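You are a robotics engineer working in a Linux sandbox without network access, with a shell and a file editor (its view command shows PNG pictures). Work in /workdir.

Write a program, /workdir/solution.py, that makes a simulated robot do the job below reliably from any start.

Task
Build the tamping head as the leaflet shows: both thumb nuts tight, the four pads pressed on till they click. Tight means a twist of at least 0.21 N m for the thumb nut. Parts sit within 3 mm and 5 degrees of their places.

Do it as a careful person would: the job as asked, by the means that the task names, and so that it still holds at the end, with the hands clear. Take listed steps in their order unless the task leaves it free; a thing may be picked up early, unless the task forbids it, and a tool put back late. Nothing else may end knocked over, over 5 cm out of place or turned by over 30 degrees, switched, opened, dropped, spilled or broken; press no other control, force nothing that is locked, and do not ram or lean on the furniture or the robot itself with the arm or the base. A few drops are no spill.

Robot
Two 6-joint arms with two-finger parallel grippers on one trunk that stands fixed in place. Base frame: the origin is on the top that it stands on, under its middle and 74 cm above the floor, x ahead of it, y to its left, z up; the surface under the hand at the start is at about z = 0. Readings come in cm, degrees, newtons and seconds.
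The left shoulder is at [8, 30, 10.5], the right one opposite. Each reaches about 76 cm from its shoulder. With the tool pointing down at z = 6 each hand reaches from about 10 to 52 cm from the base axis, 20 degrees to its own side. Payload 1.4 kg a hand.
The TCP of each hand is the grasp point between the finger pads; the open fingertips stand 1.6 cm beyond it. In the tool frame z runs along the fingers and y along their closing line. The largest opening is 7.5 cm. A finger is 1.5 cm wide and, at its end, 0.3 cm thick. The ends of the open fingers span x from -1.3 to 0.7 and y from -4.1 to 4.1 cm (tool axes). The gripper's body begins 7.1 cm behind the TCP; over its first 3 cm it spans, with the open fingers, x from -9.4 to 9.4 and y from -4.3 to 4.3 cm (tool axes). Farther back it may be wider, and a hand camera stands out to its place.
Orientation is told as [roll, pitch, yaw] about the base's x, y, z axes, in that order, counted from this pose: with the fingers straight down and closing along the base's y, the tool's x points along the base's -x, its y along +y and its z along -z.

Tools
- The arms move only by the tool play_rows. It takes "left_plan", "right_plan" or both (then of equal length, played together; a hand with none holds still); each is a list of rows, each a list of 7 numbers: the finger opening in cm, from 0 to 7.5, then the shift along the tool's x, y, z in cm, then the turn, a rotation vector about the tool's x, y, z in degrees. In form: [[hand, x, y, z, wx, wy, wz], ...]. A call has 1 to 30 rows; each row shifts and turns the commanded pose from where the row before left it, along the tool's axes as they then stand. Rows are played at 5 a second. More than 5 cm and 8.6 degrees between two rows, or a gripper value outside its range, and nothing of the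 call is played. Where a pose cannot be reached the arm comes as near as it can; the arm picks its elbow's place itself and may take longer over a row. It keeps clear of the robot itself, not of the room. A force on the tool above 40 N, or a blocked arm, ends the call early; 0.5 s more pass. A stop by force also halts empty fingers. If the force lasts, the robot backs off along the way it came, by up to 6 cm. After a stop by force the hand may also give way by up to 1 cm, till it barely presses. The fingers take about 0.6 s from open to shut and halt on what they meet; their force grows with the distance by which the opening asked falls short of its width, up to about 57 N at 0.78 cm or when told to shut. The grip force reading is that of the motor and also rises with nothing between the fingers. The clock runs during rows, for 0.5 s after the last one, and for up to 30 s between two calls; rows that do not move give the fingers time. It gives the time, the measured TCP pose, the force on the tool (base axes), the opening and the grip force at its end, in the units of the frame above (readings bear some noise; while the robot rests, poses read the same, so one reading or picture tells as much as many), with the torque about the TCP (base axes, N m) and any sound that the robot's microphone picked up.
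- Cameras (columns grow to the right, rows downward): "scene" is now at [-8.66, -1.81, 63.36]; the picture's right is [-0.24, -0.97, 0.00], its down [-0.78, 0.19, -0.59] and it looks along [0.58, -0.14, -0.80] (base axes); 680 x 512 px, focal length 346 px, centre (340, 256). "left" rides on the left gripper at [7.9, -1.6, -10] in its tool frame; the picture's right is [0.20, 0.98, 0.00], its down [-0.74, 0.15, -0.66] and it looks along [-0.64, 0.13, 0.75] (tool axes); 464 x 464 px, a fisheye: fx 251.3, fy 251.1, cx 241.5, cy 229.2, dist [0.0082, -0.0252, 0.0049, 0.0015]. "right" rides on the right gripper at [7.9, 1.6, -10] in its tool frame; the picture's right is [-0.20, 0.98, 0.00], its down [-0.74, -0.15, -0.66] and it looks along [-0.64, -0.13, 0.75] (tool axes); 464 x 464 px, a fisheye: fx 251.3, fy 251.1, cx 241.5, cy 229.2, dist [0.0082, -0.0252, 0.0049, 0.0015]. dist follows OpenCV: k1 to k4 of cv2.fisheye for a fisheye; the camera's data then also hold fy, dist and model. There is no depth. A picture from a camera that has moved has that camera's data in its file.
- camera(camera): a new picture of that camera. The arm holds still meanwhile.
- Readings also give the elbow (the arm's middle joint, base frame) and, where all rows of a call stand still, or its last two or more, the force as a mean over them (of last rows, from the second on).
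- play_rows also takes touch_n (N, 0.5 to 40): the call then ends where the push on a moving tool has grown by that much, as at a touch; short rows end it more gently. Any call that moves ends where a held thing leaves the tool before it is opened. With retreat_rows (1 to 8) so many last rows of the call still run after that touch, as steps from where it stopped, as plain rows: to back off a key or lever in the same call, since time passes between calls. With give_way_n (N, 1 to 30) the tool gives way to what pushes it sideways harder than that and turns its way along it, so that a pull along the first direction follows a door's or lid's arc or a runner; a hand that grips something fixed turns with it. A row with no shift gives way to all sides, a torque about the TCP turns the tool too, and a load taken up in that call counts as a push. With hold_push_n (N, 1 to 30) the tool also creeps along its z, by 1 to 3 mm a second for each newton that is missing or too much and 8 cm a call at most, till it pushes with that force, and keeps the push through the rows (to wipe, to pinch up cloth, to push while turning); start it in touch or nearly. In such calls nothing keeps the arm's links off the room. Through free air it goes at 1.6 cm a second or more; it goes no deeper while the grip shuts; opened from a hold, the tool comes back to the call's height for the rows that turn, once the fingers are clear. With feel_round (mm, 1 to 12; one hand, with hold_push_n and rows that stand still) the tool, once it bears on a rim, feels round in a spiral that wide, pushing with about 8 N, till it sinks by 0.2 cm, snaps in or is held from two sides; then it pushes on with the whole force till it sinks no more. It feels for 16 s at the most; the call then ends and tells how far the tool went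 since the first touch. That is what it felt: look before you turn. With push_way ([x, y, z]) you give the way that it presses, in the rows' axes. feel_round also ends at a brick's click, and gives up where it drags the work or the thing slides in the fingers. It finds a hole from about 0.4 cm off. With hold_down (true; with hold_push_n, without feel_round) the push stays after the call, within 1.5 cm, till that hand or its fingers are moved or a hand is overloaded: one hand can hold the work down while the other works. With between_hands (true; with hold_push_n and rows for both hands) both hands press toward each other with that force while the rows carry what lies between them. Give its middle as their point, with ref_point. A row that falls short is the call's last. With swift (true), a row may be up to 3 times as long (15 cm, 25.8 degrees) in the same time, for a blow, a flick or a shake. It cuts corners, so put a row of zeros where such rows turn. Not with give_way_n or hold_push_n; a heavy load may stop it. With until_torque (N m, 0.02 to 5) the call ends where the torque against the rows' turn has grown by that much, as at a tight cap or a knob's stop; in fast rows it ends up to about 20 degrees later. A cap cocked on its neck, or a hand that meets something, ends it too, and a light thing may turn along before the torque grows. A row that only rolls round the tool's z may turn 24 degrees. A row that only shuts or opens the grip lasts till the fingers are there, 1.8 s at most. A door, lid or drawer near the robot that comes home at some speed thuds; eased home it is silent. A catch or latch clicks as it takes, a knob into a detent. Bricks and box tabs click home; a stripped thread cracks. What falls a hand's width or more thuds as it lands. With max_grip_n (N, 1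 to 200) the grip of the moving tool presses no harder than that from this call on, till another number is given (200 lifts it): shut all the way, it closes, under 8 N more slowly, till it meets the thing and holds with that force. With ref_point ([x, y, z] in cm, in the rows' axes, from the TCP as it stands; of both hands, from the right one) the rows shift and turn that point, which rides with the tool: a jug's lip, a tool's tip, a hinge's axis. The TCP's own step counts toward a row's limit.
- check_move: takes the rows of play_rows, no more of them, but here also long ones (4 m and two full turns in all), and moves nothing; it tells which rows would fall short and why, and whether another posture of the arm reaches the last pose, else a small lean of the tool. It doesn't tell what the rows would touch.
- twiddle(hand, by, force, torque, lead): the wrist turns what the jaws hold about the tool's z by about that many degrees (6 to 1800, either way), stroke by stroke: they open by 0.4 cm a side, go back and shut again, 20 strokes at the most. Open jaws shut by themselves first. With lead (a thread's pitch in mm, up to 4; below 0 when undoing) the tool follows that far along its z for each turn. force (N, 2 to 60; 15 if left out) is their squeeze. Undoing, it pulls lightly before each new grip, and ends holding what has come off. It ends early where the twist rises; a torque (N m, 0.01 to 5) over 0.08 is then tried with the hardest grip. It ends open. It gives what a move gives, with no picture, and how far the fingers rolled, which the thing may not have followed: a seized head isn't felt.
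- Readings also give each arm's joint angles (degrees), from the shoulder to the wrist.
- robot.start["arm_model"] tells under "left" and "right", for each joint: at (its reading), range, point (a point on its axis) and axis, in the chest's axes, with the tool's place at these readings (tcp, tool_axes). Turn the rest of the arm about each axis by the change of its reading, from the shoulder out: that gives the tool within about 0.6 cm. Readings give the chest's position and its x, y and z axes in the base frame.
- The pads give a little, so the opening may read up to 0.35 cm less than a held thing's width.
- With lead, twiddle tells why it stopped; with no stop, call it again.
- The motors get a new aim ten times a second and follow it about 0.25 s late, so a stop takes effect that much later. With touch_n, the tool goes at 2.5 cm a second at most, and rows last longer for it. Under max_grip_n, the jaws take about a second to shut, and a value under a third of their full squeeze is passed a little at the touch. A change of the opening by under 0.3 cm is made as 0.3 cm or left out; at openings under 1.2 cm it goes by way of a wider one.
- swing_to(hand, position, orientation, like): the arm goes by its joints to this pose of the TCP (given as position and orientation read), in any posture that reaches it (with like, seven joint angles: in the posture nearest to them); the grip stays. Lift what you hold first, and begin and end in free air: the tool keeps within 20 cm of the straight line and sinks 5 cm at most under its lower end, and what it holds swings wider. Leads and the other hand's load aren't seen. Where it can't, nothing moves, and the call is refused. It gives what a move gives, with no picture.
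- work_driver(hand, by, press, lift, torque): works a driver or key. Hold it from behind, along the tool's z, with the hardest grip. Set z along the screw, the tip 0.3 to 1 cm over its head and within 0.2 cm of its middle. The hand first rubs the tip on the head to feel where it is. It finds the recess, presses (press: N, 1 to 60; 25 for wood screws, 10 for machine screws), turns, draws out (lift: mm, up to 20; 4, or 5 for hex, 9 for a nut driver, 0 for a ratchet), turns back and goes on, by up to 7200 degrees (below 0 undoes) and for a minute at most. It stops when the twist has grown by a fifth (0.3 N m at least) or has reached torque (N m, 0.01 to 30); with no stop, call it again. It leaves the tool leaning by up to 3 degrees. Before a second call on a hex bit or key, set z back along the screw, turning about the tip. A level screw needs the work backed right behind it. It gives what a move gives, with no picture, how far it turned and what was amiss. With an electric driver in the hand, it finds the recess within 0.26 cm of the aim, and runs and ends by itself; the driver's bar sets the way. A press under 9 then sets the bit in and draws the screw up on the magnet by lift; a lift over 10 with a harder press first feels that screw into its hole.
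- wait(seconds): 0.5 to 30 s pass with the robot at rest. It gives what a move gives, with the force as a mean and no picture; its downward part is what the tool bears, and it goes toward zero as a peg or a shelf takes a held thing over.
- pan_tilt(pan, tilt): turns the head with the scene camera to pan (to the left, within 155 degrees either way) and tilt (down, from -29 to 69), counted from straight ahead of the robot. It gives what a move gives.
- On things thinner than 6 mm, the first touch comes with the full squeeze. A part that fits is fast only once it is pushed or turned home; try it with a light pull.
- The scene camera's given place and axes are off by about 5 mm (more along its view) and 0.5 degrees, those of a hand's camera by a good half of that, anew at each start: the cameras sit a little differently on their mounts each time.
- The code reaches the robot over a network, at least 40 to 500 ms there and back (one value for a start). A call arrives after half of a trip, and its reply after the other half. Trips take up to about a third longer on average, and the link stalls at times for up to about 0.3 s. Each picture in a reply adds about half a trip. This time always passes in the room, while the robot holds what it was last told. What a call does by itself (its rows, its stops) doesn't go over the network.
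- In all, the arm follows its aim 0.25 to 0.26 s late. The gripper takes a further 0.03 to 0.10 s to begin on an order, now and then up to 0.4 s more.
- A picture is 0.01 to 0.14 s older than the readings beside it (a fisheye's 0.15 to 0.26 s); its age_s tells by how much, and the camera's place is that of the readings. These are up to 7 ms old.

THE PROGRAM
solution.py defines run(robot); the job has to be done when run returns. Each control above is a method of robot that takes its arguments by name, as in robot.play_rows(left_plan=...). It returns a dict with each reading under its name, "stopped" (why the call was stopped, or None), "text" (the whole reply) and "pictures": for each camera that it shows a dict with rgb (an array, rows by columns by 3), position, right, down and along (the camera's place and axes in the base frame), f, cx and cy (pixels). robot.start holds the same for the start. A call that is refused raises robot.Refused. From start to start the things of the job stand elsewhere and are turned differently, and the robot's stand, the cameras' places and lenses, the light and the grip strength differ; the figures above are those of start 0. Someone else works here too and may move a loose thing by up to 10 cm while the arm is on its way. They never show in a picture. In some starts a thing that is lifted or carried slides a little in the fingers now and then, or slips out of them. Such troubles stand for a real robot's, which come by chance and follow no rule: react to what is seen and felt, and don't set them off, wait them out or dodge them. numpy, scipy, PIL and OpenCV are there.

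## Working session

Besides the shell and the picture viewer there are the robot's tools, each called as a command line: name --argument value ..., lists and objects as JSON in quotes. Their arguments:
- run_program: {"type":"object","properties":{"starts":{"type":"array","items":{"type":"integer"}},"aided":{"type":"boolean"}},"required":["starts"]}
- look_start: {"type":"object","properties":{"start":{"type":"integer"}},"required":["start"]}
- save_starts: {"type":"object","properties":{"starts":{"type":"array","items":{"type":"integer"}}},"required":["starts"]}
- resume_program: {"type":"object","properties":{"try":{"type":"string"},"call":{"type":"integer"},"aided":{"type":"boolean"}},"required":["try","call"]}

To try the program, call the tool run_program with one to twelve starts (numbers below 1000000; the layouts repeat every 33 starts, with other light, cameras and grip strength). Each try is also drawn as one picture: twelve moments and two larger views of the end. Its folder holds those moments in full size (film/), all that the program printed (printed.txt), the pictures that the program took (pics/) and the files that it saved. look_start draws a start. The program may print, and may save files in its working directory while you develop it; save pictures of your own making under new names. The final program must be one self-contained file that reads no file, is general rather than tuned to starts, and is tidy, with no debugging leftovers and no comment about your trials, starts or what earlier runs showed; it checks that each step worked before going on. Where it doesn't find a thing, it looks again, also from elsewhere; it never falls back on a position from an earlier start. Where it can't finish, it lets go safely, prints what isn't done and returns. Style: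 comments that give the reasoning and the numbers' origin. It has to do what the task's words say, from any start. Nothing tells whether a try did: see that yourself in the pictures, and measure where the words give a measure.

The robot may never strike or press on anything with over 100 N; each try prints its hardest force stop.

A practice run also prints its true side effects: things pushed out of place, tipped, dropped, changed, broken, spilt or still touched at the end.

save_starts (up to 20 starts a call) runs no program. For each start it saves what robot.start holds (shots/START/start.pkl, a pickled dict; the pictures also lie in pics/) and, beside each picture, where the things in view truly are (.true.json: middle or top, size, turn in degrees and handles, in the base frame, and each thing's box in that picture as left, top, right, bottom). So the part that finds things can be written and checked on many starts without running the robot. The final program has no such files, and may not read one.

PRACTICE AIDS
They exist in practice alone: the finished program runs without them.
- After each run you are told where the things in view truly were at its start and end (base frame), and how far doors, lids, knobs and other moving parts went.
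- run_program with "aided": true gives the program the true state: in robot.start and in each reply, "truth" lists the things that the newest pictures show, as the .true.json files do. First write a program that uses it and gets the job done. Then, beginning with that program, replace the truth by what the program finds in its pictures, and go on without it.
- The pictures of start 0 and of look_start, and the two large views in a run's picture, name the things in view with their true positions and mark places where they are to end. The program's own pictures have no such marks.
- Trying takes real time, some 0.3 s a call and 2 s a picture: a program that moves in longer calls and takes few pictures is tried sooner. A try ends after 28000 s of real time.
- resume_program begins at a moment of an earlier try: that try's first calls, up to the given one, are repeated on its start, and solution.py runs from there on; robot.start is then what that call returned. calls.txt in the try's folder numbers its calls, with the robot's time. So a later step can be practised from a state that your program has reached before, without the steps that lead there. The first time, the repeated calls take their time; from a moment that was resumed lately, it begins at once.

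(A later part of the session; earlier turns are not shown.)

```bash
cd /workdir && wc -l src/*.py && cat src/1_geometry.py src/2_parts.py src/4_linkage.py src/5_arm.py
```

```text
   151 src/1_geometry.py
   184 src/2_parts.py
   161 src/3_sight.py
   103 src/3b_spot.py
   143 src/4_linkage.py
   232 src/5_arm.py
   102 src/6_belief.py
   170 src/7_plan.py
   222 src/8_bench.py
   292 src/8b_handling.py
   267 src/9_job.py
  2027 total
"""Builds the tamping head as its leaflet shows.

Order: four barrels onto the manifold's spigots, four piston rods into the barrels, the guide
plate over rods and studs, two thumb nuts tight, four pads pressed on.

The scene camera finds the parts roughly. Each arm then learns the errors of its readings by
looking at the manifold, and every grasp and every joining is aimed with the hand's camera, by
fitting the known outlines of the parts to the edges in the picture.

Units: cm, degrees, newtons. A pose is a 4 x 4 matrix. A part's own frame has its origin in the
middle of its foot and z up; for the manifold and the plate, x runs along the length.
"""
import itertools

import cv2
import numpy as np
from scipy.spatial import ConvexHull
from scipy.spatial.transform import Rotation

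X, Y, Z = np.eye(3)
DOWN = np.diag([-1.0, 1.0, -1.0])  # the tool's axes at orientation [0, 0, 0]


class Trouble(Exception):
    """A step did not work out."""


# ---------------------------------------------------------------------------- geometry

def pose(turn=(0, 0, 0), place=(0, 0, 0)):
    """A pose from a rotation vector in degrees, or poses from rotation matrices, and a position."""
    turn = np.asarray(turn, float)
    if turn.ndim == 1:
        turn = cv2.Rodrigues(np.radians(turn))[0]
    result = np.zeros(np.broadcast_shapes(turn.shape[:-2], np.shape(place)[:-1]) + (4, 4))
    result[..., :3, :3], result[..., :3, 3], result[..., 3, 3] = turn, place, 1
    return result


def shift(x=0.0, y=0.0, z=0.0):
    return pose(np.eye(3), (x, y, z))


def turns(axis, angles):
    """Rotation matrices about one axis."""
    skew, angles = np.cross(np.eye(3), axis), np.radians(angles)[..., None, None]
    return np.eye(3) + np.sin(angles) * skew + (1 - np.cos(angles)) * (skew @ skew)


def rotated(turn, vectors):
    return np.einsum('...ij,...j->...i', turn, vectors)


def inv(frame):
    back = np.swapaxes(frame[..., :3, :3], -1, -2)
    return pose(back, -rotated(back, frame[..., :3, 3]))


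def carry(frame, points):
    """Points given in a frame (or in each of many), expressed in that frame's parent."""
    origin = frame[:3, 3] if frame.ndim == 2 else frame[..., None, :3, 3]
    return np.asarray(points, float) @ np.swapaxes(frame[..., :3, :3], -1, -2) + origin


def to_pose(step):
    """A step is a shift and a rotation vector, six numbers."""
    return pose(step[3:], step[:3])


def to_step(frame):
    turn = Rotation.from_matrix(frame[..., :3, :3]).as_rotvec(degrees=True)
    return np.concatenate([frame[..., :3, 3], turn], -1)


def squared_up(axes):
    """The rotation nearest to three axes that were read with rounding."""
    return Rotation.from_matrix(np.transpose(axes)).as_matrix()


def turned_about(frame, turn, point):
    """The frame after a turn (base axes) about a point."""
    return pose(turn, point) @ shift(*-np.asarray(point)) @ frame


def heading(vector):
    return np.degrees(np.arctan2(vector[1], vector[0]))


def angle_about(axis, start, end):
    """The turn about an axis that takes one direction to the side of another."""
    along = (start * axis).sum(-1) * (end * axis).sum(-1)
    return np.degrees(np.arctan2((np.cross(start, end) * axis).sum(-1), (start * end).sum(-1) - along))


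def wrap(angle):
    return (angle + 180) % 360 - 180


def length(vectors):
    return np.linalg.norm(vectors, axis=-1)


def unit(vectors):
    return vectors / (length(vectors)[..., None] + 1e-12)


def circle(count):
    angle = np.arange(count) * 2 * np.pi / count
    return np.c_[np.cos(angle), np.sin(angle), np.zeros(count)]


def box(xs, ys, zs):
    return np.array(list(itertools.product(xs, ys, zs)), float)


def drum(radius, low, high, x=0.0):
    return np.vstack([circle(12) * radius * 1.02 + (x, 0, z) for z in (low, high)])


class Solid:
    """A convex body, for clearances and for what hides what in a picture."""

    def __init__(self, corners, planes=None):
        self.corners = np.asarray(corners, float)
        if planes is None:
            planes = np.unique(ConvexHull(self.corners).equations.round(5), axis=0)
        self.planes = planes

    def at(self, frame):
        return Solid(carry(frame, self.corners), self.planes @ inv(frame))

    def distance(self, points):
        """Negative inside; beside a corner it errs on the small side."""
        return (points @ self.planes[:, :3].T + self.planes[:, 3]).max(-1)

    def hides(self, eye, points, margin):
        """Whether the body, grown by margin, lies between the eye and each point."""
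        start = self.planes[:, :3] @ eye + self.planes[:, 3] - margin
        rate = (points - eye) @ self.planes[:, :3].T + 1e-12
        cut = -start / rate
        enter = np.where(rate < 0, cut, 0).max(1)
        leave = np.where(rate > 0, cut, 1).min(1)
        return np.maximum(enter, 0) < np.minimum(leave, 1)


def hidden(solids, eye, points, margin=0.1):
    result = np.zeros(len(points), bool)
    for solid in solids:
        result |= solid.hides(eye, points, margin)
    return result


# ---------------------------------------------------------------------------- the parts

# Sizes as measured on the parts.
PORTS = (-9.0, -3.0, 3.0, 9.0)  # spigots, and the plate's bushes, along the manifold
STUDS = (-13.8, 13.8)
DECK = 2.4  # the manifold's top face
SPIGOT_TOP = 3.05
STUD_TOP = 9.9
BARREL_TOP = DECK + 5.0
ROD_TOP = SPIGOT_TOP + 7.6
PLATE_TOP = BARREL_TOP + 1.2

# Colour weights on the balanced picture. Each is high on the inside of an edge, and scaled so
# that a clear edge drops by 2 or more.
LIGHT = np.array([1, 0, 0]) / 25  # metal and white; the mat has little red
STEEL = np.array([0, 0, 1]) / 22  # the same, where it borders on orange
DARK = np.array([0, -1, 0]) / 15
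BLUE = np.array([-0.6, -0.4, 1]) / 11
BRASS = np.array([0.6, 0.4, -1]) / 14
ORANGE = np.array([1, -0.6, -0.4]) / 14

# An outline is a table of edge samples: point, tangent, outward direction, colour weight.


def straight(start, end, outward, colour, spacing=0.3):
    start, end = np.array(start, float), np.array(end, float)
    count = max(2, int(length(end - start) / spacing))
    points = start + np.outer((np.arange(count) + 0.5) / count, end - start)
    rest = np.r_[(end - start) / length(end - start), outward, colour]
    return np.c_[points, np.tile(rest, (count, 1))]


def ring(radius, z, colour, x=0.0, count=32):
    out = circle(count)
    return np.c_[out * radius + (x, 0, z), np.cross(Z, out), out, np.tile(colour, (count, 1))]


def near(edges, eye):
    return edges[((eye - edges[:, :3]) * edges[:, 6:9]).sum(1) > 0]


def far(edges, eye):
    return edges[((eye - edges[:, :3]) * edges[:, 6:9]).sum(1) <= 0]


def flanks(radius, low, high, colour, eye, x=0.0, spacing=0.25):
    """The two sides of an upright cylinder as the eye sees them."""
    towards = (eye - (x, 0, 0)) * (1, 1, 0)
    share = min(radius / max(length(towards), 1e-6), 1.0)
    towards /= max(length(towards), 1e-6)
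    sides = [towards * share + sign * np.sqrt(1 - share ** 2) * np.cross(Z, towards) for sign in (1, -1)]
    return np.vstack([straight(out * radius + (x, 0, low), out * radius + (x, 0, high), out, colour, spacing)
                      for out in sides])


def silhouette(radius, low, high, colour, eye):
    top = (far if eye[2] > high else near)(ring(radius, high, colour), eye)
    foot = (near if eye[2] > low else far)(ring(radius, low, colour), eye)
    return np.vstack([top, foot, flanks(radius, low, high, colour, eye)])


def rectangle(half_x, half_y, z, colour):
    return np.vstack(
        [straight((-half_x, s * half_y, z), (half_x, s * half_y, z), s * Y, colour, 0.4) for s in (1, -1)]
        + [straight((s * half_x, -half_y, z), (s * half_x, half_y, z), s * X, colour, 0.25) for s in (1, -1)])


def manifold_outline(eye):
    holes = [ring(0.2, SPIGOT_TOP, -LIGHT, x, 10) for x in PORTS]
    tips = [ring(0.39, STUD_TOP, LIGHT, x, 12) for x in STUDS]
    return np.vstack([rectangle(15.5, 2.83, DECK, LIGHT)] + holes + tips)


def barrel_outline(eye):
    return silhouette(1.58, 0.0, 4.95, BLUE, eye)


def mouth_outline(eye):
    """Of a barrel on the manifold only the rim is true; the bright metal eats into its other edges."""
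    return far(ring(1.6, 5.0, BLUE), eye)


def tip_outline(eye):
    """A piston rod's chamfered tip and the dark groove under it."""
    return np.vstack([near(ring(0.59, 7.45, LIGHT, count=20), eye), far(ring(0.48, 7.6, LIGHT, count=20), eye),
                      near(ring(0.59, 7.06, LIGHT, count=12), eye)])


def rod_outline(eye):
    piston = ring(1.21, 1.5, STEEL)
    shank = Solid(drum(0.6, 1.5, 7.6))  # it mirrors its surroundings and shows no edge of its own
    return np.vstack([piston[~shank.hides(eye, piston[:, :3], 0.05)], near(ring(1.26, 0.6, ORANGE), eye),
                      tip_outline(eye)])


def plate_outline(eye):
    top, foot = rectangle(15.5, 2.2, 1.2, DARK), rectangle(15.5, 2.2, 0.0, DARK)
    bushes = [ring(radius, 1.2, sign * LIGHT, x, 20) for x in PORTS for radius, sign in ((0.97, 1), (0.62, -1))]
    return np.vstack([far(top, eye), near(foot, eye)] + bushes)


def nut_outline(eye):
    return np.vstack([silhouette(1.48, 0.7, 1.7, BRASS, eye), ring(0.4, 1.7, -BRASS, count=16)])


def pad_outline(eye):
    return np.vstack([silhouette(2.1, 1.18, 2.5, LIGHT, eye), near(ring(2.1, 2.5, LIGHT), eye)])


def holder_outline(eye):
    return np.vstack([far(rectangle(9.4, 2.2, 1.6, DARK), eye), near(rectangle(9.4, 2.2, 0.0, DARK), eye)])


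def leaflet_outline(eye):
    """The front edge, and the sides as far up as the mat lies behind them."""
    return np.vstack([straight((-20, 0, 0), (20, 0, 0), -Y, LIGHT, 0.5)]
                     + [straight((s * 21, 0.7, 2), (s * 21, 5.5, 10), s * X, LIGHT, 0.5) for s in (1, -1)])


def column(radius, heights):
    return [(0, 0, z, radius) for z in heights]


class Kind:
    """bodies: its convex pieces. balls: a cover of it (x, y, z, radius) for when it is carried.
    width and grip: how wide it is between the fingers, and how high above its foot they pinch it.
    weight: in newtons. symmetry: after how many degrees of yaw it looks the same; 0 if it is round."""

    def __init__(self, name, outline, bodies, balls=(), width=None, grip=None, weight=None, symmetry=0):
        self.name, self.outline, self.balls, self.symmetry = name, outline, np.array(balls), symmetry
        self.width, self.grip, self.weight = width, grip, weight
        self.solids = [Solid(corners) for corners in bodies]
        self.top = np.vstack(bodies)[:, 2].max()


MANIFOLD = Kind('manifold', manifold_outline,
                [box((-15.5, 15.5), (-2.8, 2.8), (0, DECK)), box((-9.7, 9.7), (-3.4, 3.4), (0, 1.7))]
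                + [drum(0.4, DECK, STUD_TOP, x) for x in STUDS], symmetry=180)
BARREL = Kind('barrel', barrel_outline, [drum(1.6, 0, 5.0)], column(1.8, (1.3, 2.5, 3.7)), 3.2, 3.2, 0.4)
ROD = Kind('piston rod', rod_outline, [drum(1.25, 0, 1.5), drum(0.6, 1.5, 7.6)],
           column(1.3, [0.9]) + column(0.7, (2.5, 4, 5.5, 7)), 1.2, 6.1, 0.7)
PLATE = Kind('guide plate', plate_outline, [box((-15.5, 15.5), (-2.2, 2.2), (0, 1.2))],
             np.c_[box(np.linspace(-15, 15, 21), (-1.6, 1.6), [0.6]), np.full(42, 0.8)], 4.4, 1.1, 4.2, 180)
NUT = Kind('thumb nut', nut_outline, [drum(1.5, 0.65, 1.7), drum(0.8, 0, 0.65)], column(1.5, [1.2]), 3.0, 1.35, 0.6)
PAD = Kind('pad', pad_outline, [drum(2.1, 1.1, 2.5), drum(1.2, 0, 1.1)], column(2.1, [1.8]), 4.2, 1.7, 0.3)

# Things to keep clear of, with a margin for how roughly they are found. The leaflet's frame lies in
# the middle of its front edge; it leans back along y by 30 degrees, and the wall stands 22 cm behind that edge.
HOLDER = Kind('piston holder', holder_outline, [box((-9.7, 9.7), (-2.5, 2.5), (0, 1.8))], symmetry=180)
CARTON = Kind('carton', None, [box((-9.5, 9.5), (-7.5, 7.5), (0, 9))], symmetry=180)
LEAFLET = Kind('leaflet', leaflet_outline,
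               [np.vstack([box((-22.5, 22.5), (-1.2, 21), [0]), box((-22.5, 22.5), (14.2, 18), [27.5])]),
                box((-150, 150), (20, 60), (0, 150))], symmetry=360)


class Thing:
    def __init__(self, kind, frame, doubt=1.0):
        self.kind, self.frame, self.doubt = kind, frame, doubt  # doubt: how far off it may stand, one deviation

    @property
    def place(self):
        return self.frame[:3, 3]

    def solids(self, parent=np.eye(4)):
        return [solid.at(parent @ self.frame) for solid in self.kind.solids]


def joint_outline(things):
    """The outline of several things, without the edges that they hide from each other."""
    solids = [thing.solids() for thing in things]

    def outline(eye):
        tables = []
        for thing, own in zip(things, solids):
            own_outline = mouth_outline if thing.kind is BARREL else thing.kind.outline
            edges = own_outline(carry(inv(thing.frame), eye))
            turn = thing.frame[:3, :3].T
            edges = np.c_[carry(thing.frame, edges[:, :3]), edges[:, 3:6] @ turn, edges[:, 6:9] @ turn, edges[:, 9:]]
            others = [solid for group in solids if group is not own for solid in group]
            tables.append(edges[~hidden(others, eye, edges[:, :3])])
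        return np.vstack(tables)
    return outline



# ---------------------------------------------------------------------------- the arm's build

SHOULDER = np.array([0, 1, 0, 0, 0, 0])
PITCH = np.array([0, 1, 1, 1, 0, 0])


class Linkage:
    """One arm's kinematics: a swivel, three parallel pitch joints, a sideways tilt and a roll.
    Every method takes one posture or an array of them."""

    def __init__(self, start, side):
        model = start['arm_model'][side]
        chest = pose(squared_up(start['chest axes']), start['chest position'])
        self.moving = [i for i, (low, high) in enumerate(model['range']) if high > low]
        self.rest = np.array(model['at'])[self.moving]
        self.low, self.high = np.array(model['range'])[self.moving].T
        self.limits = self.low + 0.2, self.high - 0.2
        self.points = carry(chest, np.array(model['point'])[self.moving])
        self.axes = unit(np.array(model['axis'])[self.moving] @ chest[:3, :3].T)
        self.tool = chest @ pose(squared_up(model['tool_axes']), model['tcp'])
        self.straight = self.rest[2] - angle_about(self.axes[1], *np.diff(self.points[1:4], axis=0))  # the elbow
        # The axes of the last two joints meet in the wrist.
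        self.wrist = self.points[5] + self.axes[5] * ((self.points[4] - self.points[5]) @ self.axes[5])

    def link(self, joint, angles):
        turn = turns(self.axes[joint], angles)
        return pose(turn, self.points[joint] - turn @ self.points[joint])

    def links(self, joints):
        """How each link is moved from where the model has it."""
< truncated lines 381-450 >
...- (0, 0, 0, 0, 25, 0))
        return np.nan_to_num(spare.min(-1), nan=-90)


# A finger by its depth along the tool's z: its back edge (x) and its thickness. It is cranked
# and pointed; its front edge is straight.
FINGER = np.array([(1.65, -0.4, 0.3), (0.9, -0.9, 0.4), (0.1, -1.6, 0.6), (-0.9, -2.4, 0.9), (-1.9, -3.2, 1.2),
                   (-3.0, -4.0, 1.6), (-4.3, -5.2, 2.3), (-5.8, -6.5, 2.8)])
FINGER_FRONT = 0.7
PINCH = np.array([-0.1, 0.0, 0.9])  # the middle of the fingertips' faces
PALM = Solid(box((-9.4, 0.7), (-6, 6), (-20, -5.8)))


def finger_solids(opening):
    return [Solid([(x, side * (opening / 2 + y), z) for z, back, thick in rows
                   for x in (back, FINGER_FRONT) for y in (0, thick)])
            for side in (1, -1) for rows in (FINGER[:4] + np.outer([1, 0, 0, 0], (0.2, 0, 0)), FINGER[3:])]


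def hand_balls(opening, eye):
    """The hand as balls (x, y, z, radius) in the tool's frame. Each finger widens into its carriage."""
    rows = [*FINGER[:6], (-4.4, -6.4, 2.1), (-6.0, -9.0, 2.5), (-7.3, -9.7, 2.7)]
    fingers = [(x, side * (opening + thick) / 2, z, thick / 2 + 0.05) for z, back, thick in rows for side in (1, -1)
               for x in np.linspace(back + thick / 2, FINGER_FRONT - thick / 4, 2 + int(-back / max(thick, 0.8)))]
    rails = np.c_[box((-7.6, -5.1, -2.6, -0.1), (-2.5, 0, 2.5), [-8.8]), np.full(12, 2.0)]
    motor = [(-4.4, 0, z, 3.5) for z in (-12.0, -15.0, -17.5)]
    camera = [(*eye + (0.5, 0, -0.9), 1.6), (2.2, eye[1] / 3, -11.5, 1.0), (5.2, eye[1] * 2 / 3, -11.3, 1.0)]
    return np.vstack([fingers, rails, motor, camera])


# The upper arm, the forearm and the wrist as balls: after which joint, how far on to the next, radius.
LIMBS = [(1, 0.5, 5), (1, 0.75, 5), (1, 1, 6), (2, 0.25, 5), (2, 0.5, 4.5), (2, 0.75, 4.5), (2, 1, 4.5), (3, 1, 3.5)]
ARM_BALLS = len(LIMBS) + 1


def arm_balls(linkage, joints):
    """The limbs, and the motor that stands out from the wrist."""
    points, axes = linkage.hinges(joints)
    centres = [points[..., i, :] * (1 - share) + points[..., i + 1, :] * share for i, share, _ in LIMBS]
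    outward = np.sign((linkage.points[4] - linkage.wrist) @ linkage.axes[4])
    centres.append(points[..., 4, :] + 2.3 * outward * axes[..., 4, :])
    return np.stack(centres, -2), np.r_[np.array(LIMBS)[:, 2], 3.7]


# ---------------------------------------------------------------------------- moving an arm

# As measured on the joints, in degrees: how far friction lets each trail its command, how that
# grows with each N m of load, how far each N m makes it sag, and how far its link trails the
# motor through play in the gears.
BAND = np.array([0.3, 0.28, 0.3, 0.55, 0.55, 0.45])
BAND_GROWTH = 0.12
SAG = np.array([0, 0.035, 0.02, 0.55, 1.0, 0])
SLACK = np.array([0.17, 0.06, 0.03, 0.03, 0.09, 0.06])
STIFFNESS = np.radians([80, 80, 80, 10, 10, 10])  # N m for each degree of lag
USUAL_LOADS = np.array([0, 7, 4.5, 0, 0, 0])
WIDE_OPEN = 7.5

# What is unknown of an arm, with its spread: each joint's offset (degrees), its change with the
# joint's load (degrees for each N m), and the step from the camera's stated mount to its true one.
ARM_SPREAD = [2.0] * 6 + [0.01, 0.2, 0.25, 0.45, 0.4, 0.01] + [0.25, 0.25, 0.4, 0.35, 0.35, 0.35]


class Arm:
    """Joint angles are true ones, as far as known, unless they are called reading or command."""

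    def __init__(self, robot, side, errors):
        self.robot, self.side, self.errors = robot, side, errors
        self.linkage = Linkage(robot.start, side)
        self.opening, self.held, self.command = WIDE_OPEN, None, None
        self.habit = np.zeros((2, 6))  # what this arm adds to the middle and to the width of each band
        self.read(robot.start)
        self.stated_mount = inv(self.linkage.place(self.reading)) @ View(robot.start['pictures'][side]).frame

    def read(self, reply):
        self.reply = reply
        turn = Rotation.from_euler('xyz', reply[self.side + '_orientation'], degrees=True).as_matrix() @ DOWN
        told = np.array(reply[self.side + '_joint angles'])[self.linkage.moving]
        # The pose is read to finer steps than the joint angles.
        finer = self.linkage.solve(pose(turn, reply[self.side + '_position']))
        self.reading = finer if abs(finer - told).max() < 1 else told
        self.gap = reply[self.side + '_finger_gap']
        if self.command is None or 'commanded pose is now the measured' in reply['text']:
            self.command = self.reading

    def burden(self, joints):
        """The torque of the held part on each joint; the motors do not know of it."""
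        if self.held is None:
            return np.zeros(6)
        middle = self.linkage.place(joints) @ self.held.frame @ np.r_[self.held.kind.balls[:, :3].mean(0), 1]
        return -self.linkage.levers(joints, middle[..., :3])[..., 2] * self.held.kind.weight / 100

    def error(self, joints, errors=None):
        errors = self.errors if errors is None else errors
        return errors[..., :6] + errors[..., 6:12] * (self.linkage.loads(joints) + self.burden(joints) - USUAL_LOADS)

    @property
    def pull(self):
        """For each joint, the way it was last pulled, from -1 to 1."""
        return np.clip((self.command - self.reading) / 0.15, -1, 1)

    @property
    def joints(self):
        return self.reading + self.error(self.reading) - SLACK * self.pull

    @property
    def tool(self):
        return self.linkage.place(self.joints)

    @property
    def mount(self):
        return self.stated_mount @ to_pose(self.errors[12:])

    def trail(self, joints, way):
        """How far each joint trails its command while it turns that way. For way 0 it is the middle
        of the band in which friction holds the joint."""
        loads, burden = self.linkage.loads(joints), self.burden(joints)
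        width = BAND + BAND_GROWTH * abs(loads + burden) + self.habit[1]
        return way * width - SAG * loads - burden / STIFFNESS + self.habit[0]

    def balls(self, joints, opening, held=None):
        """Arm, hand and load as balls: centres for each posture, and radii."""
        hand = hand_balls(opening, self.mount[:3, 3])
        if held is not None:
            hand = np.vstack([hand, np.c_[carry(held.frame, held.kind.balls[:, :3]), held.kind.balls[:, 3]]])
        centres, radii = arm_balls(self.linkage, joints)
        return np.concatenate([carry(self.linkage.place(joints), hand[:, :3]), centres], -2), np.r_[hand[:, 3], radii]

    def anchor(self):
        """Rows count from the commanded pose, which no reading tells and which drifts; a swing sets it."""
        command = np.clip(self.reading + self.trail(self.reading, 0), *self.linkage.limits)
        tool = self.linkage.place(command)
        orientation = Rotation.from_matrix(tool[:3, :3] @ DOWN).as_euler('xyz', degrees=True)
        try:
            reply = self.robot.swing_to(hand=self.side, position=tool[:3, 3].tolist(), orientation=orientation.tolist())
        except self.robot.Refused:
            return
        self.command = command
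        self.read(reply)

    def play(self, commands, **options):
        """Plays joint commands, one a row or split where that is too long. Tells whether all were played."""
        path = [self.command]
        for command in commands:
            ends = np.array([path[-1], np.clip(command, *self.linkage.limits)])
            for count in itertools.count(1):
                tools = self.linkage.place(np.linspace(*ends, count + 1))
                steps = to_step(inv(tools[:-1]) @ tools[1:])
                if length(steps[:, :3]).max() < 4 and length(steps[:, 3:]).max() < 8.3:
                    break
            path.extend(np.linspace(*ends, count + 1)[1:])
        tools = self.linkage.place(np.array(path))
        rows = np.c_[np.full(len(path) - 1, self.opening), to_step(inv(tools[:-1]) @ tools[1:])]
        for first in range(0, len(rows), 30):
            reply = self.robot.play_rows(**{self.side + '_plan': rows[first:first + 30].tolist()}, **options)
            self.command = path[min(first + 30, len(rows))]
            self.read(reply)
            if reply['stopped'] or 'out of reach' in reply['text']:
                if self.command is not self.reading:
                    self.anchor()
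                return False
        return True

    def lead(self, path):
        """Commands that lead each joint by what it trails. A joint that need not move is left be."""
        at, command, commands = self.joints, self.command, []
        way = np.zeros(6)
        for goal in path:
            moves = (abs(goal - at) > 0.12) | ((goal - at) * way > 0)
            way, at = np.where(moves, np.sign(goal - at), way), np.where(moves, goal, at)
            reading = goal - self.error(goal - self.errors[:6]) + way * SLACK
            command = np.where(moves, reading + self.trail(reading, way), command)
            commands.append(command)
        return commands

    def steady(self, commands, free=True, **options):
        """Plays commands and lets the arm come to rest. The robot takes up a small change of the
        command only along with a larger one, so the shoulder's is stirred within its friction.
        A free move, one that touches nothing, shows how far the joints trail."""
        before, last = self.reading, commands[-1]
        recent = last - [self.command, *commands][max(len(commands) - 3, 0)]
        down = recent[1] > 0 if abs(recent[1]) > 1 else last[1] > (before + self.trail(before, 0))[1]
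        if len(commands) > 3 and recent[1]:
            down = recent[1] > 0
        stirred = last - SHOULDER * (0.6 if down else -0.6)
        done = self.play([*commands, stirred, last, stirred, last], **options)
        if done and free:
            way = np.sign(recent) * ((self.reading - before) * np.sign(recent) > 0.15) * (abs(recent) > 0.05)
            surprise = np.clip(self.command - self.reading - self.trail(self.reading, way), -0.5, 0.5)
            self.habit = np.clip(self.habit + 0.25 * surprise * (abs(way), way), [[-0.6], [-0.2]], 0.6)
        return done

    def follow(self, path, **options):
        return self.steady(self.lead(path), **options)

    def line(self, goal, pace, start=None):
        """Postures along the straight line to a tool pose, pace cm (or twice as many degrees) apart."""
        start = self.tool if start is None else start
        step = to_step(inv(start) @ goal)
        count = int(max(length(step[:3]), length(step[3:]) / 2) / pace) + 1
        path = self.linkage.solve(np.array([start @ to_pose(step * (i + 1) / count) for i in range(count)]))
        if self.linkage.leeway(path - self.errors[:6]).min() < 0.5:
            raise Trouble('a straight move is out of reach')
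        return path

    def glide(self, goal, pace=1.0, **options):
        return self.follow(self.line(goal, pace), **options)

    def landing(self, goal, point, joints, span):
        """The turns of the shoulder and the wrist that take a point of the tool from where a posture
        has it to where the goal pose has it. With a span, the tool's yaw is brought right too."""
        tool = self.linkage.place(joints)
        spot = carry(tool, point)
        rates = np.radians(np.c_[self.linkage.levers(joints, spot), self.linkage.hinges(joints)[1][:, 2]]).T
        miss = np.r_[carry(goal, point) - spot, np.radians(to_step(goal @ inv(tool))[5])]
        free = [1, 3, 4, 5] if span else [1, 3, 4]
        change = np.zeros(6)
        change[free] = np.linalg.solve(rates[:len(free), free], miss[:len(free)])
        aside = rates[:, 3:] @ change[3:] * (1, 1, 1, span)
        return change, length(aside)

    def settle(self, goal, point, height, within=0.05, span=0.0):
        """Stops a height above a tool pose, so that lowering by the shoulder alone, with the other
        joints held by their friction, lands a point of the tool within so much of its place.
        The heavy joints move in jerks, so the wrist makes up for their small errors."""
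        posture = self.linkage.solve(goal)
        if self.linkage.leeway(posture - self.errors[:6]) < 1:
            raise Trouble('a place is out of reach')
        hover = self.linkage.swung_up(posture, carry(goal, point), height)
        if abs(hover - self.joints).max() > 2.5 and not self.glide(self.linkage.place(hover), 0.7):
            raise Trouble('the way to a place is barred')
        for _ in range(8):
            off = posture - self.joints
            coarse = np.where(abs(off) > (0.35, np.inf, 1.2, np.inf, np.inf, np.inf if span else 1.5), off, 0)
            change, miss = self.landing(goal, point, self.joints + SHOULDER * off + coarse, span)
            sink = change[1] + hover[1] - self.joints[1]  # what the shoulder lacks of the hovering height
            change = coarse + np.where(abs(change) > 0.05, change, 0)
            change[1] = sink if abs(sink) > 0.55 else 0
            if miss < within and not change[:3].any():
                return True
            self.steady([self.nudged(change)] * 2)
        return False

    def nudged(self, change):
        """The command for a small change of the joints; it errs on the short side. Pitch joints that
        are to stay get the middle of their bands, where a jolt does not shift them."""
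        way = np.sign(change)
        lag = np.maximum((self.command - self.reading) * way, self.trail(self.reading, 0.85 * way) * way)
        rest = np.where(PITCH, self.reading + self.trail(self.reading, 0), self.command)
        return np.where(way, self.reading + change + way * lag + SLACK * (way - self.pull), rest)

    def lower(self, point, z, **options):
        """Lowers (or raises) a point of the tool to a height by the shoulder alone."""
        spot = carry(self.tool, point)
        change = self.linkage.swung_up(self.joints, spot, z - spot[2]) - self.joints
        rest = self.nudged(np.zeros(6))
        start = np.where(SHOULDER, self.reading + self.trail(self.reading, np.sign(change)), rest)
        return self.steady([rest, *np.linspace(start, start + change, 2 + int(abs(z - spot[2]) / 0.3))], **options)

    def pressing(self):
        """By how many degrees the shoulder lags on its way down, beyond what friction explains."""
        return (self.command - self.reading - self.trail(self.reading, 1))[1]

    def relax(self):
        """Takes the push off the joints without moving them."""
        self.play([self.reading + self.trail(self.reading, 0)] * 2)

    def set_opening(self, opening, **options):
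        self.opening = opening
        self.play([self.nudged(np.zeros(6))] * (6 if opening == 0 else 2), **options)

    def bearing(self, point, force):
        """The command that makes the tool, as it stands, bear with a force on a point."""
        lag = self.linkage.levers(self.joints, point) @ force / 100 / STIFFNESS
        return self.reading + lag + self.trail(self.reading, np.clip(lag / 0.5, -1, 1))
```

```bash
cd /workdir && cat src/6_belief.py src/7_plan.py
```

```text
# ---------------------------------------------------------------------------- calibration

def finger_outline(side, opening):
    """The fingers' edges as the hand's camera sees them against the mat, on the tool's plane x = 0.4."""
    near = [(3.17, -2.91), (3.48, 0.16), (3.71, 1.35), (3.95, 1.7), (4.08, 1.52), (4.45, -0.56), (4.55, -1.07),
            (5.32, -2.92)]
    far = [(-5.37, -2.71), (-4.66, -1.0), (-4.16, 1.77), (-3.87, 1.57), (-3.69, 1.27), (-3.18, 0.17), (-2.63, -1.91),
           (-2.42, -2.81)]
    edges = []
    for corners in near, far:
        points = np.c_[np.full(8, 0.4), corners]
        points[:, 1] -= np.sign(points[:, 1]) * (WIDE_OPEN - opening) / 2
        edges += [straight(a, b, np.cross(X, unit(b - a)), DARK, 0.2) for a, b in zip(points, points[1:])]
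    mirror = (1, 1, 1) if side == 'right' else (1, -1, 1)
    return np.vstack(edges) * np.r_[mirror * 3, 1, 1, 1]


# What the arm's model leaves unexplained from one posture to the next, as a step of the camera.
UNEXPLAINED = deviations(0.05, 0.05, 0.05, 0.12, 0.12, 0.12)


class SeeingArm(Arm):
    """An arm that learns its errors, and where the manifold stands for it, with a Kalman filter."""

    def __init__(self, robot, side):
        self.state = np.zeros(6 + len(ARM_SPREAD))  # a step of the manifold, then the arm's errors
        self.spread = deviations(*[1e-3] * 6, *ARM_SPREAD)
        self.manifold = None
        self.calibrated = False
        super().__init__(robot, side, self.state[6:])

    def look(self):
        view = View(self.robot.camera(camera=self.side)['pictures'][self.side])
        view.frame = self.tool @ self.mount
        view.blockers = self.in_the_way()
        return view

    def in_the_way(self):
        return [solid.at(self.tool) for solid in finger_solids(self.gap) + [PALM]]

    def loosen(self, distance, angle):
        """The manifold may have slid on the mat by about so much."""
        self.spread[:6, :6] += deviations(distance, distance, 0, 0, 0, angle)

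    def rates(self, frame, in_hand=False):
        """How a thing seems to step, in its own frame, with each unknown of the arm."""
        errors = np.eye(len(ARM_SPREAD)) * 1e-3
        joints = self.joints + self.error(self.reading, errors) * (not in_hand)
        cameras = self.linkage.place(joints) @ self.mount @ np.array([to_pose(step) for step in errors[:, 12:]])
        return np.c_[np.zeros((6, 6)), to_step(inv(frame) @ self.tool @ self.mount @ inv(cameras) @ frame).T / 1e-3]

    def doubt(self, frame, rates, in_hand=False):
        """The covariance of where a thing seems to be."""
        camera = inv(frame) @ self.tool @ self.mount
        lever = to_step(camera @ np.array([to_pose(step) for step in np.eye(6) * 1e-3]) @ inv(camera)).T / 1e-3
        return rates @ self.spread @ rates.T + lever @ UNEXPLAINED @ lever.T * (0.1 if in_hand else 1)

    def learn(self, expected, fit, rates, doubt):
        gain = self.spread @ rates.T @ np.linalg.inv(doubt)
        self.state += gain @ to_step(inv(expected) @ fit.frame)
        self.spread -= gain @ (doubt - fit.covariance) @ gain.T
        self.spread = (self.spread + self.spread.T) / 2
        self.manifold = self.manifold @ to_pose(self.state[:6])
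        self.state[:6] = 0

    def sight_fingers(self, view):
        """The open fingers in the picture tell how the camera sits on the hand."""
        tool, blockers, view.blockers = self.tool, view.blockers, []
        rates = self.rates(tool, True)
        doubt = self.doubt(tool, rates, True) + deviations(0.04, 0.03, 0.04, 0.3, 0.3, 0.3)
        fit = view.find(tool, lambda eye: finger_outline(self.side, self.gap), doubt)
        view.blockers = blockers
        if fit.good(0.6):
            self.learn(tool, fit, rates, doubt)
            view.frame = self.tool @ self.mount
        return fit.good(0.6)

    def sight_manifold(self, view, outline):
        """Learns from the manifold in the picture. Returns its pose as seen from this posture, or None."""
        rates = self.rates(self.manifold)
        rates[:, :6] = np.eye(6)
        spread = self.spread.copy()
        for distance, angle, share in (0.02, 0.04, 0.5), (0.7, 2, 0.55):  # it may have been nudged
            self.loosen(distance, angle)
            doubt = self.doubt(self.manifold, rates)
            fit = view.find(self.manifold, outline, doubt)
            if fit.good(share, 35):
                break
        else:
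            self.spread = spread
            return None
        seen = inv(view.frame) @ fit.frame
        self.learn(self.manifold, fit, rates, doubt)
        view.frame = self.tool @ self.mount
        return view.frame @ seen

    def sight(self, view, frame, outline, spread, in_hand=False):
        """Fits a thing that lies within spread of frame."""
        return view.find(frame, outline, spread + self.doubt(frame, self.rates(frame, in_hand), in_hand))



# ---------------------------------------------------------------------------- planning

# The camera mast stands on a round foot at the origin and leans back to the head; these are the
# sizes by which the robot keeps clear of it. Each arm has a base plate.
MAST = [Solid(drum(5.3, 0, 6.2, -0.15)), Solid(box((-2.9, 2.9), (-2.1, 2.1), (0, 10.3))),
        Solid(np.vstack([drum(2.05, 9, 10, -0.1), drum(2.05, 51, 52, -14.8)]))]
ROBOT = MAST + [Solid(drum(9, 50, 72, -15))] + [Solid(box((3, 10.6), (19.4 * s, 40.6 * s), (0, 0.6))) for s in (1, -1)]
TUCKED = np.array([0, -60, 122, 76, 90, 0.0])  # the hand drawn in over its shoulder
STOWED = np.array([0, -25, 55, 70, 90, 0.0])  # the hand as high as the head, so that it hides nothing of the mat
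RAISED = np.array([0, -12, 78, 70, 90, 0.0])  # the hand about 30 cm ahead of its shoulder and as high
ROOMY = 4.0  # cm; more clearance than this is not told apart
LEANS = np.array([*range(-40, 51, 10), 55, 60, 64, 67])


def clearance(balls, solids, floor=0.0):
    """For each posture, the least gap from its balls to the solids and to a floor."""
    centres, radii = balls
    gaps = np.minimum(centres[..., 2] - radii - floor, ROOMY)
    radii = np.broadcast_to(radii, centres.shape[:-1])
    lowest, highest = centres - radii[..., None] - ROOMY, centres + radii[..., None] + ROOMY
    least, most = lowest.reshape(-1, 3).min(0), highest.reshape(-1, 3).max(0)
    for solid in solids:
        low, high = solid.corners.min(0), solid.corners.max(0)
        if (most > low).all() and (least < high).all():
            near = ((highest > low) & (lowest < high)).all(-1)
            gaps[near] = np.minimum(gaps[near], solid.distance(centres[near]) - radii[near])
    return gaps.min(-1)


def room(arm, joints, balls, solids, floor, opening=WIDE_OPEN):
    """The clearance of an arm, also that of its hand and load from its own foot and upper arm."""
    centres, radii = balls
    gaps = clearance(balls, solids, floor)
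    shoulder, elbow = np.moveaxis(arm.linkage.hinges(joints)[0][..., None, 1:3, :], -2, 0)
    for start, end, radius in (arm.linkage.points[0] * (1, 1, 0), shoulder, 5.5), (shoulder, elbow, 4.5):
        span, offsets = end - start, centres[..., :-ARM_BALLS, :] - start
        share = np.clip((offsets * span).sum(-1) / (span * span).sum(-1), 0, 1)
        gaps = np.minimum(gaps, (length(offsets - share[..., None] * span) - radius - radii[:-ARM_BALLS]).min(-1))
    # The robot judges its distance from the mast by the command, which may lead the joints by 0.5 cm.
    close = clearance(balls, MAST, -9) < ROOMY
    if close.any():
        reading = joints[close] - arm.error(joints[close])
        commanded = clearance(arm.balls(reading + arm.trail(reading, 0), opening), MAST, -9) - 0.5
        gaps = np.array(gaps)
        gaps[close] = np.minimum(gaps[close], np.where(commanded < ROOMY - 1, commanded, ROOMY))
    return gaps


def foot(arm):
    return Solid(drum(6.0, 0, 16) + arm.linkage.points[0] * (1, 1, 0))


def arm_solids(arm, joints):
    """An arm in a posture, as an obstacle for the other one."""
    centres, radii = arm.balls(joints, WIDE_OPEN, arm.held)
    corners = centres[:, None] + radii[:, None, None] * np.vstack([np.eye(3), -np.eye(3)]) * 1.2
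    upper = np.vstack([corners[-ARM_BALLS:-6].reshape(-1, 3), foot(arm).corners[12:]])
    return [Solid(piece.reshape(-1, 3)) for piece in (corners[:-ARM_BALLS], corners[-7:], upper)] + [foot(arm)]


def spins(kind):
    """The turns about the upright that leave a part as it is."""
    return pose(turns(Z, np.arange(0, 360, kind.symmetry or 10)))


def grips(kind):
    """Tool poses in a part's frame, by lean and by yaw. The hand may lean about the line along
    which its fingers close: their faces stay upright, and it reaches farther and higher.
    A steep lean brings the camera down to the mat, unless the part is taken near its top."""
    leans = np.radians(LEANS)
    heights = np.maximum(np.minimum(2.4 + 8.4 * np.sin(leans) - 11.8 * np.cos(leans), kind.top - 0.25), kind.grip)
    return spins(kind) @ (pose(turns(Y, -LEANS) @ DOWN, np.outer(heights, Z)) @ shift(*-PINCH))[:, None]


def effort(arm, tools, lift, opening, solids, spare, guided=True):
    """How awkward each tool pose is, along with the one a lift above it; infinite where it won't do.
    spare is the least leeway of the joints. A guided part has to move straight up and down."""
    lifted = arm.linkage.solve(shift(z=lift) @ tools) if guided else arm.linkage.above(tools, lift)
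    joints = np.stack([arm.linkage.solve(tools), lifted])
    leeway = arm.linkage.leeway(joints - arm.errors[:6]).min(0)
    gaps = np.zeros(leeway.shape)
    reached = leeway > spare
    if reached.any():
        balls = arm.balls(joints[:, reached], opening)
        floor = np.where(balls[1] < 1.5, -1.2, -0.3)  # the fingertips may come down to the mat
        gaps[reached] = room(arm, joints[:, reached], balls, solids, floor, opening).min(0)
    cost = (np.maximum(16 - leeway, 0) / 8) ** 2 + (np.maximum(1.3 - gaps, 0) / 0.5) ** 2
    cost += np.nan_to_num((joints[0, ..., 5] / 150) ** 2 + ((joints[0, ..., 4] - 90) / 60) ** 2)
    return np.where(gaps > 0.15, cost, np.inf)


def overlook(arm, tool, solids):
    """A posture about straight above a tool pose, with the hand and its load over all loose parts."""
    joints = arm.linkage.solve(tool) + np.insert(box(range(-44, 1, 2), range(-15, 31, 5), range(-25, 26, 5)), [0, 3, 3], 0, 1)
    balls, tools = arm.balls(joints, WIDE_OPEN, arm.held), arm.linkage.place(joints)
    cost = length(tools[:, :3, 3] - tool[:3, 3] - 8 * Z) + length(to_step(inv(tool) @ tools)[:, 3:]) / 8
    cost += 4 * np.maximum(2.5 - room(arm, joints, balls, solids, 7.5), 0) + 9 * np.maximum(4 - arm.linkage.leeway(joints), 0)
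    return joints[np.argmin(cost)]


def route(arm, goal, solids):
    """Postures that lead to a goal posture with room to spare, and high over the parts on a long way."""
    start = arm.joints

    def lifted(joints):
        return [joints] + [joints + (hub - joints) * share * (PITCH if share < 1 else [0, 1, 1, 1, 1, 1])
                           for hub in (RAISED, TUCKED) for share in (0.25, 0.5, 0.75, 1)]

    def duration(stops):
        return abs(np.diff(stops, axis=0) * (1.5, 1.5, 1, 0.7, 0.5, 0.4)).max(1).sum()

    def judge(stops):
        """By how much a way is roomier than wanted, whether it will do at a pinch, and its postures."""
        path = np.vstack([np.linspace(a, b, int(duration([a, b]) / 3) + 2)[1:] for a, b in zip(stops, stops[1:])
                          if duration([a, b]) > 0] or [goal[None]])
        postures = np.vstack([start, path])
        centres, radii = arm.balls(postures, arm.opening, arm.held)
        gaps = room(arm, postures, (centres, radii), solids, -3, arm.opening)
        heights = (centres[..., 2] - radii).min(1)
        # Near its ends the way may be as tight and as low as they are.
        ways = [length(centres[:, 0] - centres[end, 0]) for end in (0, -1)]
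        wanted = np.minimum.reduce([gaps[0] + 0.25 * ways[0], gaps[-1] + 0.25 * ways[1], 0 * gaps + 3.2])
        high = np.minimum.reduce([heights[0] + 0.4 * ways[0] - 1.5, heights[-1] + 0.4 * ways[1] - 1.5, 0 * gaps + 11])
        least = np.minimum.reduce([gaps[0] + 0.06 * ways[0], gaps[-1] + 0.06 * ways[1], 0 * gaps + 1.2]) - 0.2
        will_do = (gaps > least).all() and heights.min() > min(*heights[[0, -1]], 3) - 0.3
        return will_do, min((gaps - wanted).min() + 0.2, (heights - high).min()), path

    best, draws = (False, -np.inf), np.random.default_rng(0)
    tries = [np.array([start, up, down, goal]) for up in lifted(start) for down in lifted(goal)]
    for stops in sorted(tries, key=duration):
        best = max(best, (*judge(stops), stops), key=lambda entry: entry[:2])
        if best[0] and best[1] >= 0:
            return best[2]
    # A tight corner: the best way so far gets a further stop near each end, and its stops are shifted at random.
    stops = np.insert(best[3], [1, 3], 0.7 * best[3][[0, 3]] + 0.3 * best[3][[1, 2]], 0)
    best = (*best[:3], stops)
    for number in range(400):
        stops = best[3].copy()
        stops[draws.integers(1, 5)] += draws.normal(0, (1, 1, 1.5, 1.5, 1.5, 2)) * draws.choice([1.5, 4, 10])
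        stops[1:-1] = np.clip(stops[1:-1], arm.linkage.low + (5, 15, 20, 5, 30, 6), arm.linkage.high - (5, 5, 25, 5, 30, 6))
        best = max(best, (*judge(stops), stops), key=lambda entry: entry[:2])
        if best[0] and (best[1] >= 0 or number > 100):
            return best[2]
    raise Trouble(f'there is no clear way for the {arm.side} arm')


def lookouts(arm, points, solids, count, distances):
    """Postures, unlike each other, from which the hand's camera sees all the points, with ample room."""
    draws = np.random.default_rng(0).uniform(-1, 1, (6000, 6))
    joints = (0, 25, 70, 55, 90, 0) + draws * (25, 50, 55, 28, 35, 105)
    joints[:, 0] += arm.linkage.swivel_to(points.mean(0))
    cameras = arm.linkage.place(joints) @ arm.mount
    local = carry(inv(cameras), points)
    off = np.degrees(np.arccos(unit(local)[..., 2])).max(1)
    away = length(local.mean(1))
    steep = (cameras[:, 2, 3] - points[:, 2].mean()) / away
    cost = np.maximum(off - 38, 0) / 3 + abs(away - np.clip(away, *distances)) / 4 + np.maximum(0.6 - steep, 0) * 12
    order = [i for i in np.argsort(cost)[:600] if off[i] < 50]
    balls = arm.balls(joints[order], WIDE_OPEN)
    order = np.array(order, int)[(room(arm, joints[order], balls, solids, 8) >= ROOMY) & (arm.linkage.leeway(joints[order]) > 4)]
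    if not len(order):
        return []
    joints, cost = joints[order], cost[order]
    chosen = [np.argmin(cost + off[order] / 20)]
    while len(chosen) < min(count, len(joints)):
        apart = length((joints[:, None] - joints[chosen]) * (1, 1.5, 1.5, 1.5, 1.2, 0.6)).min(1)
        chosen.append(np.argmax(apart - 20 * cost))
    return joints[chosen]
```

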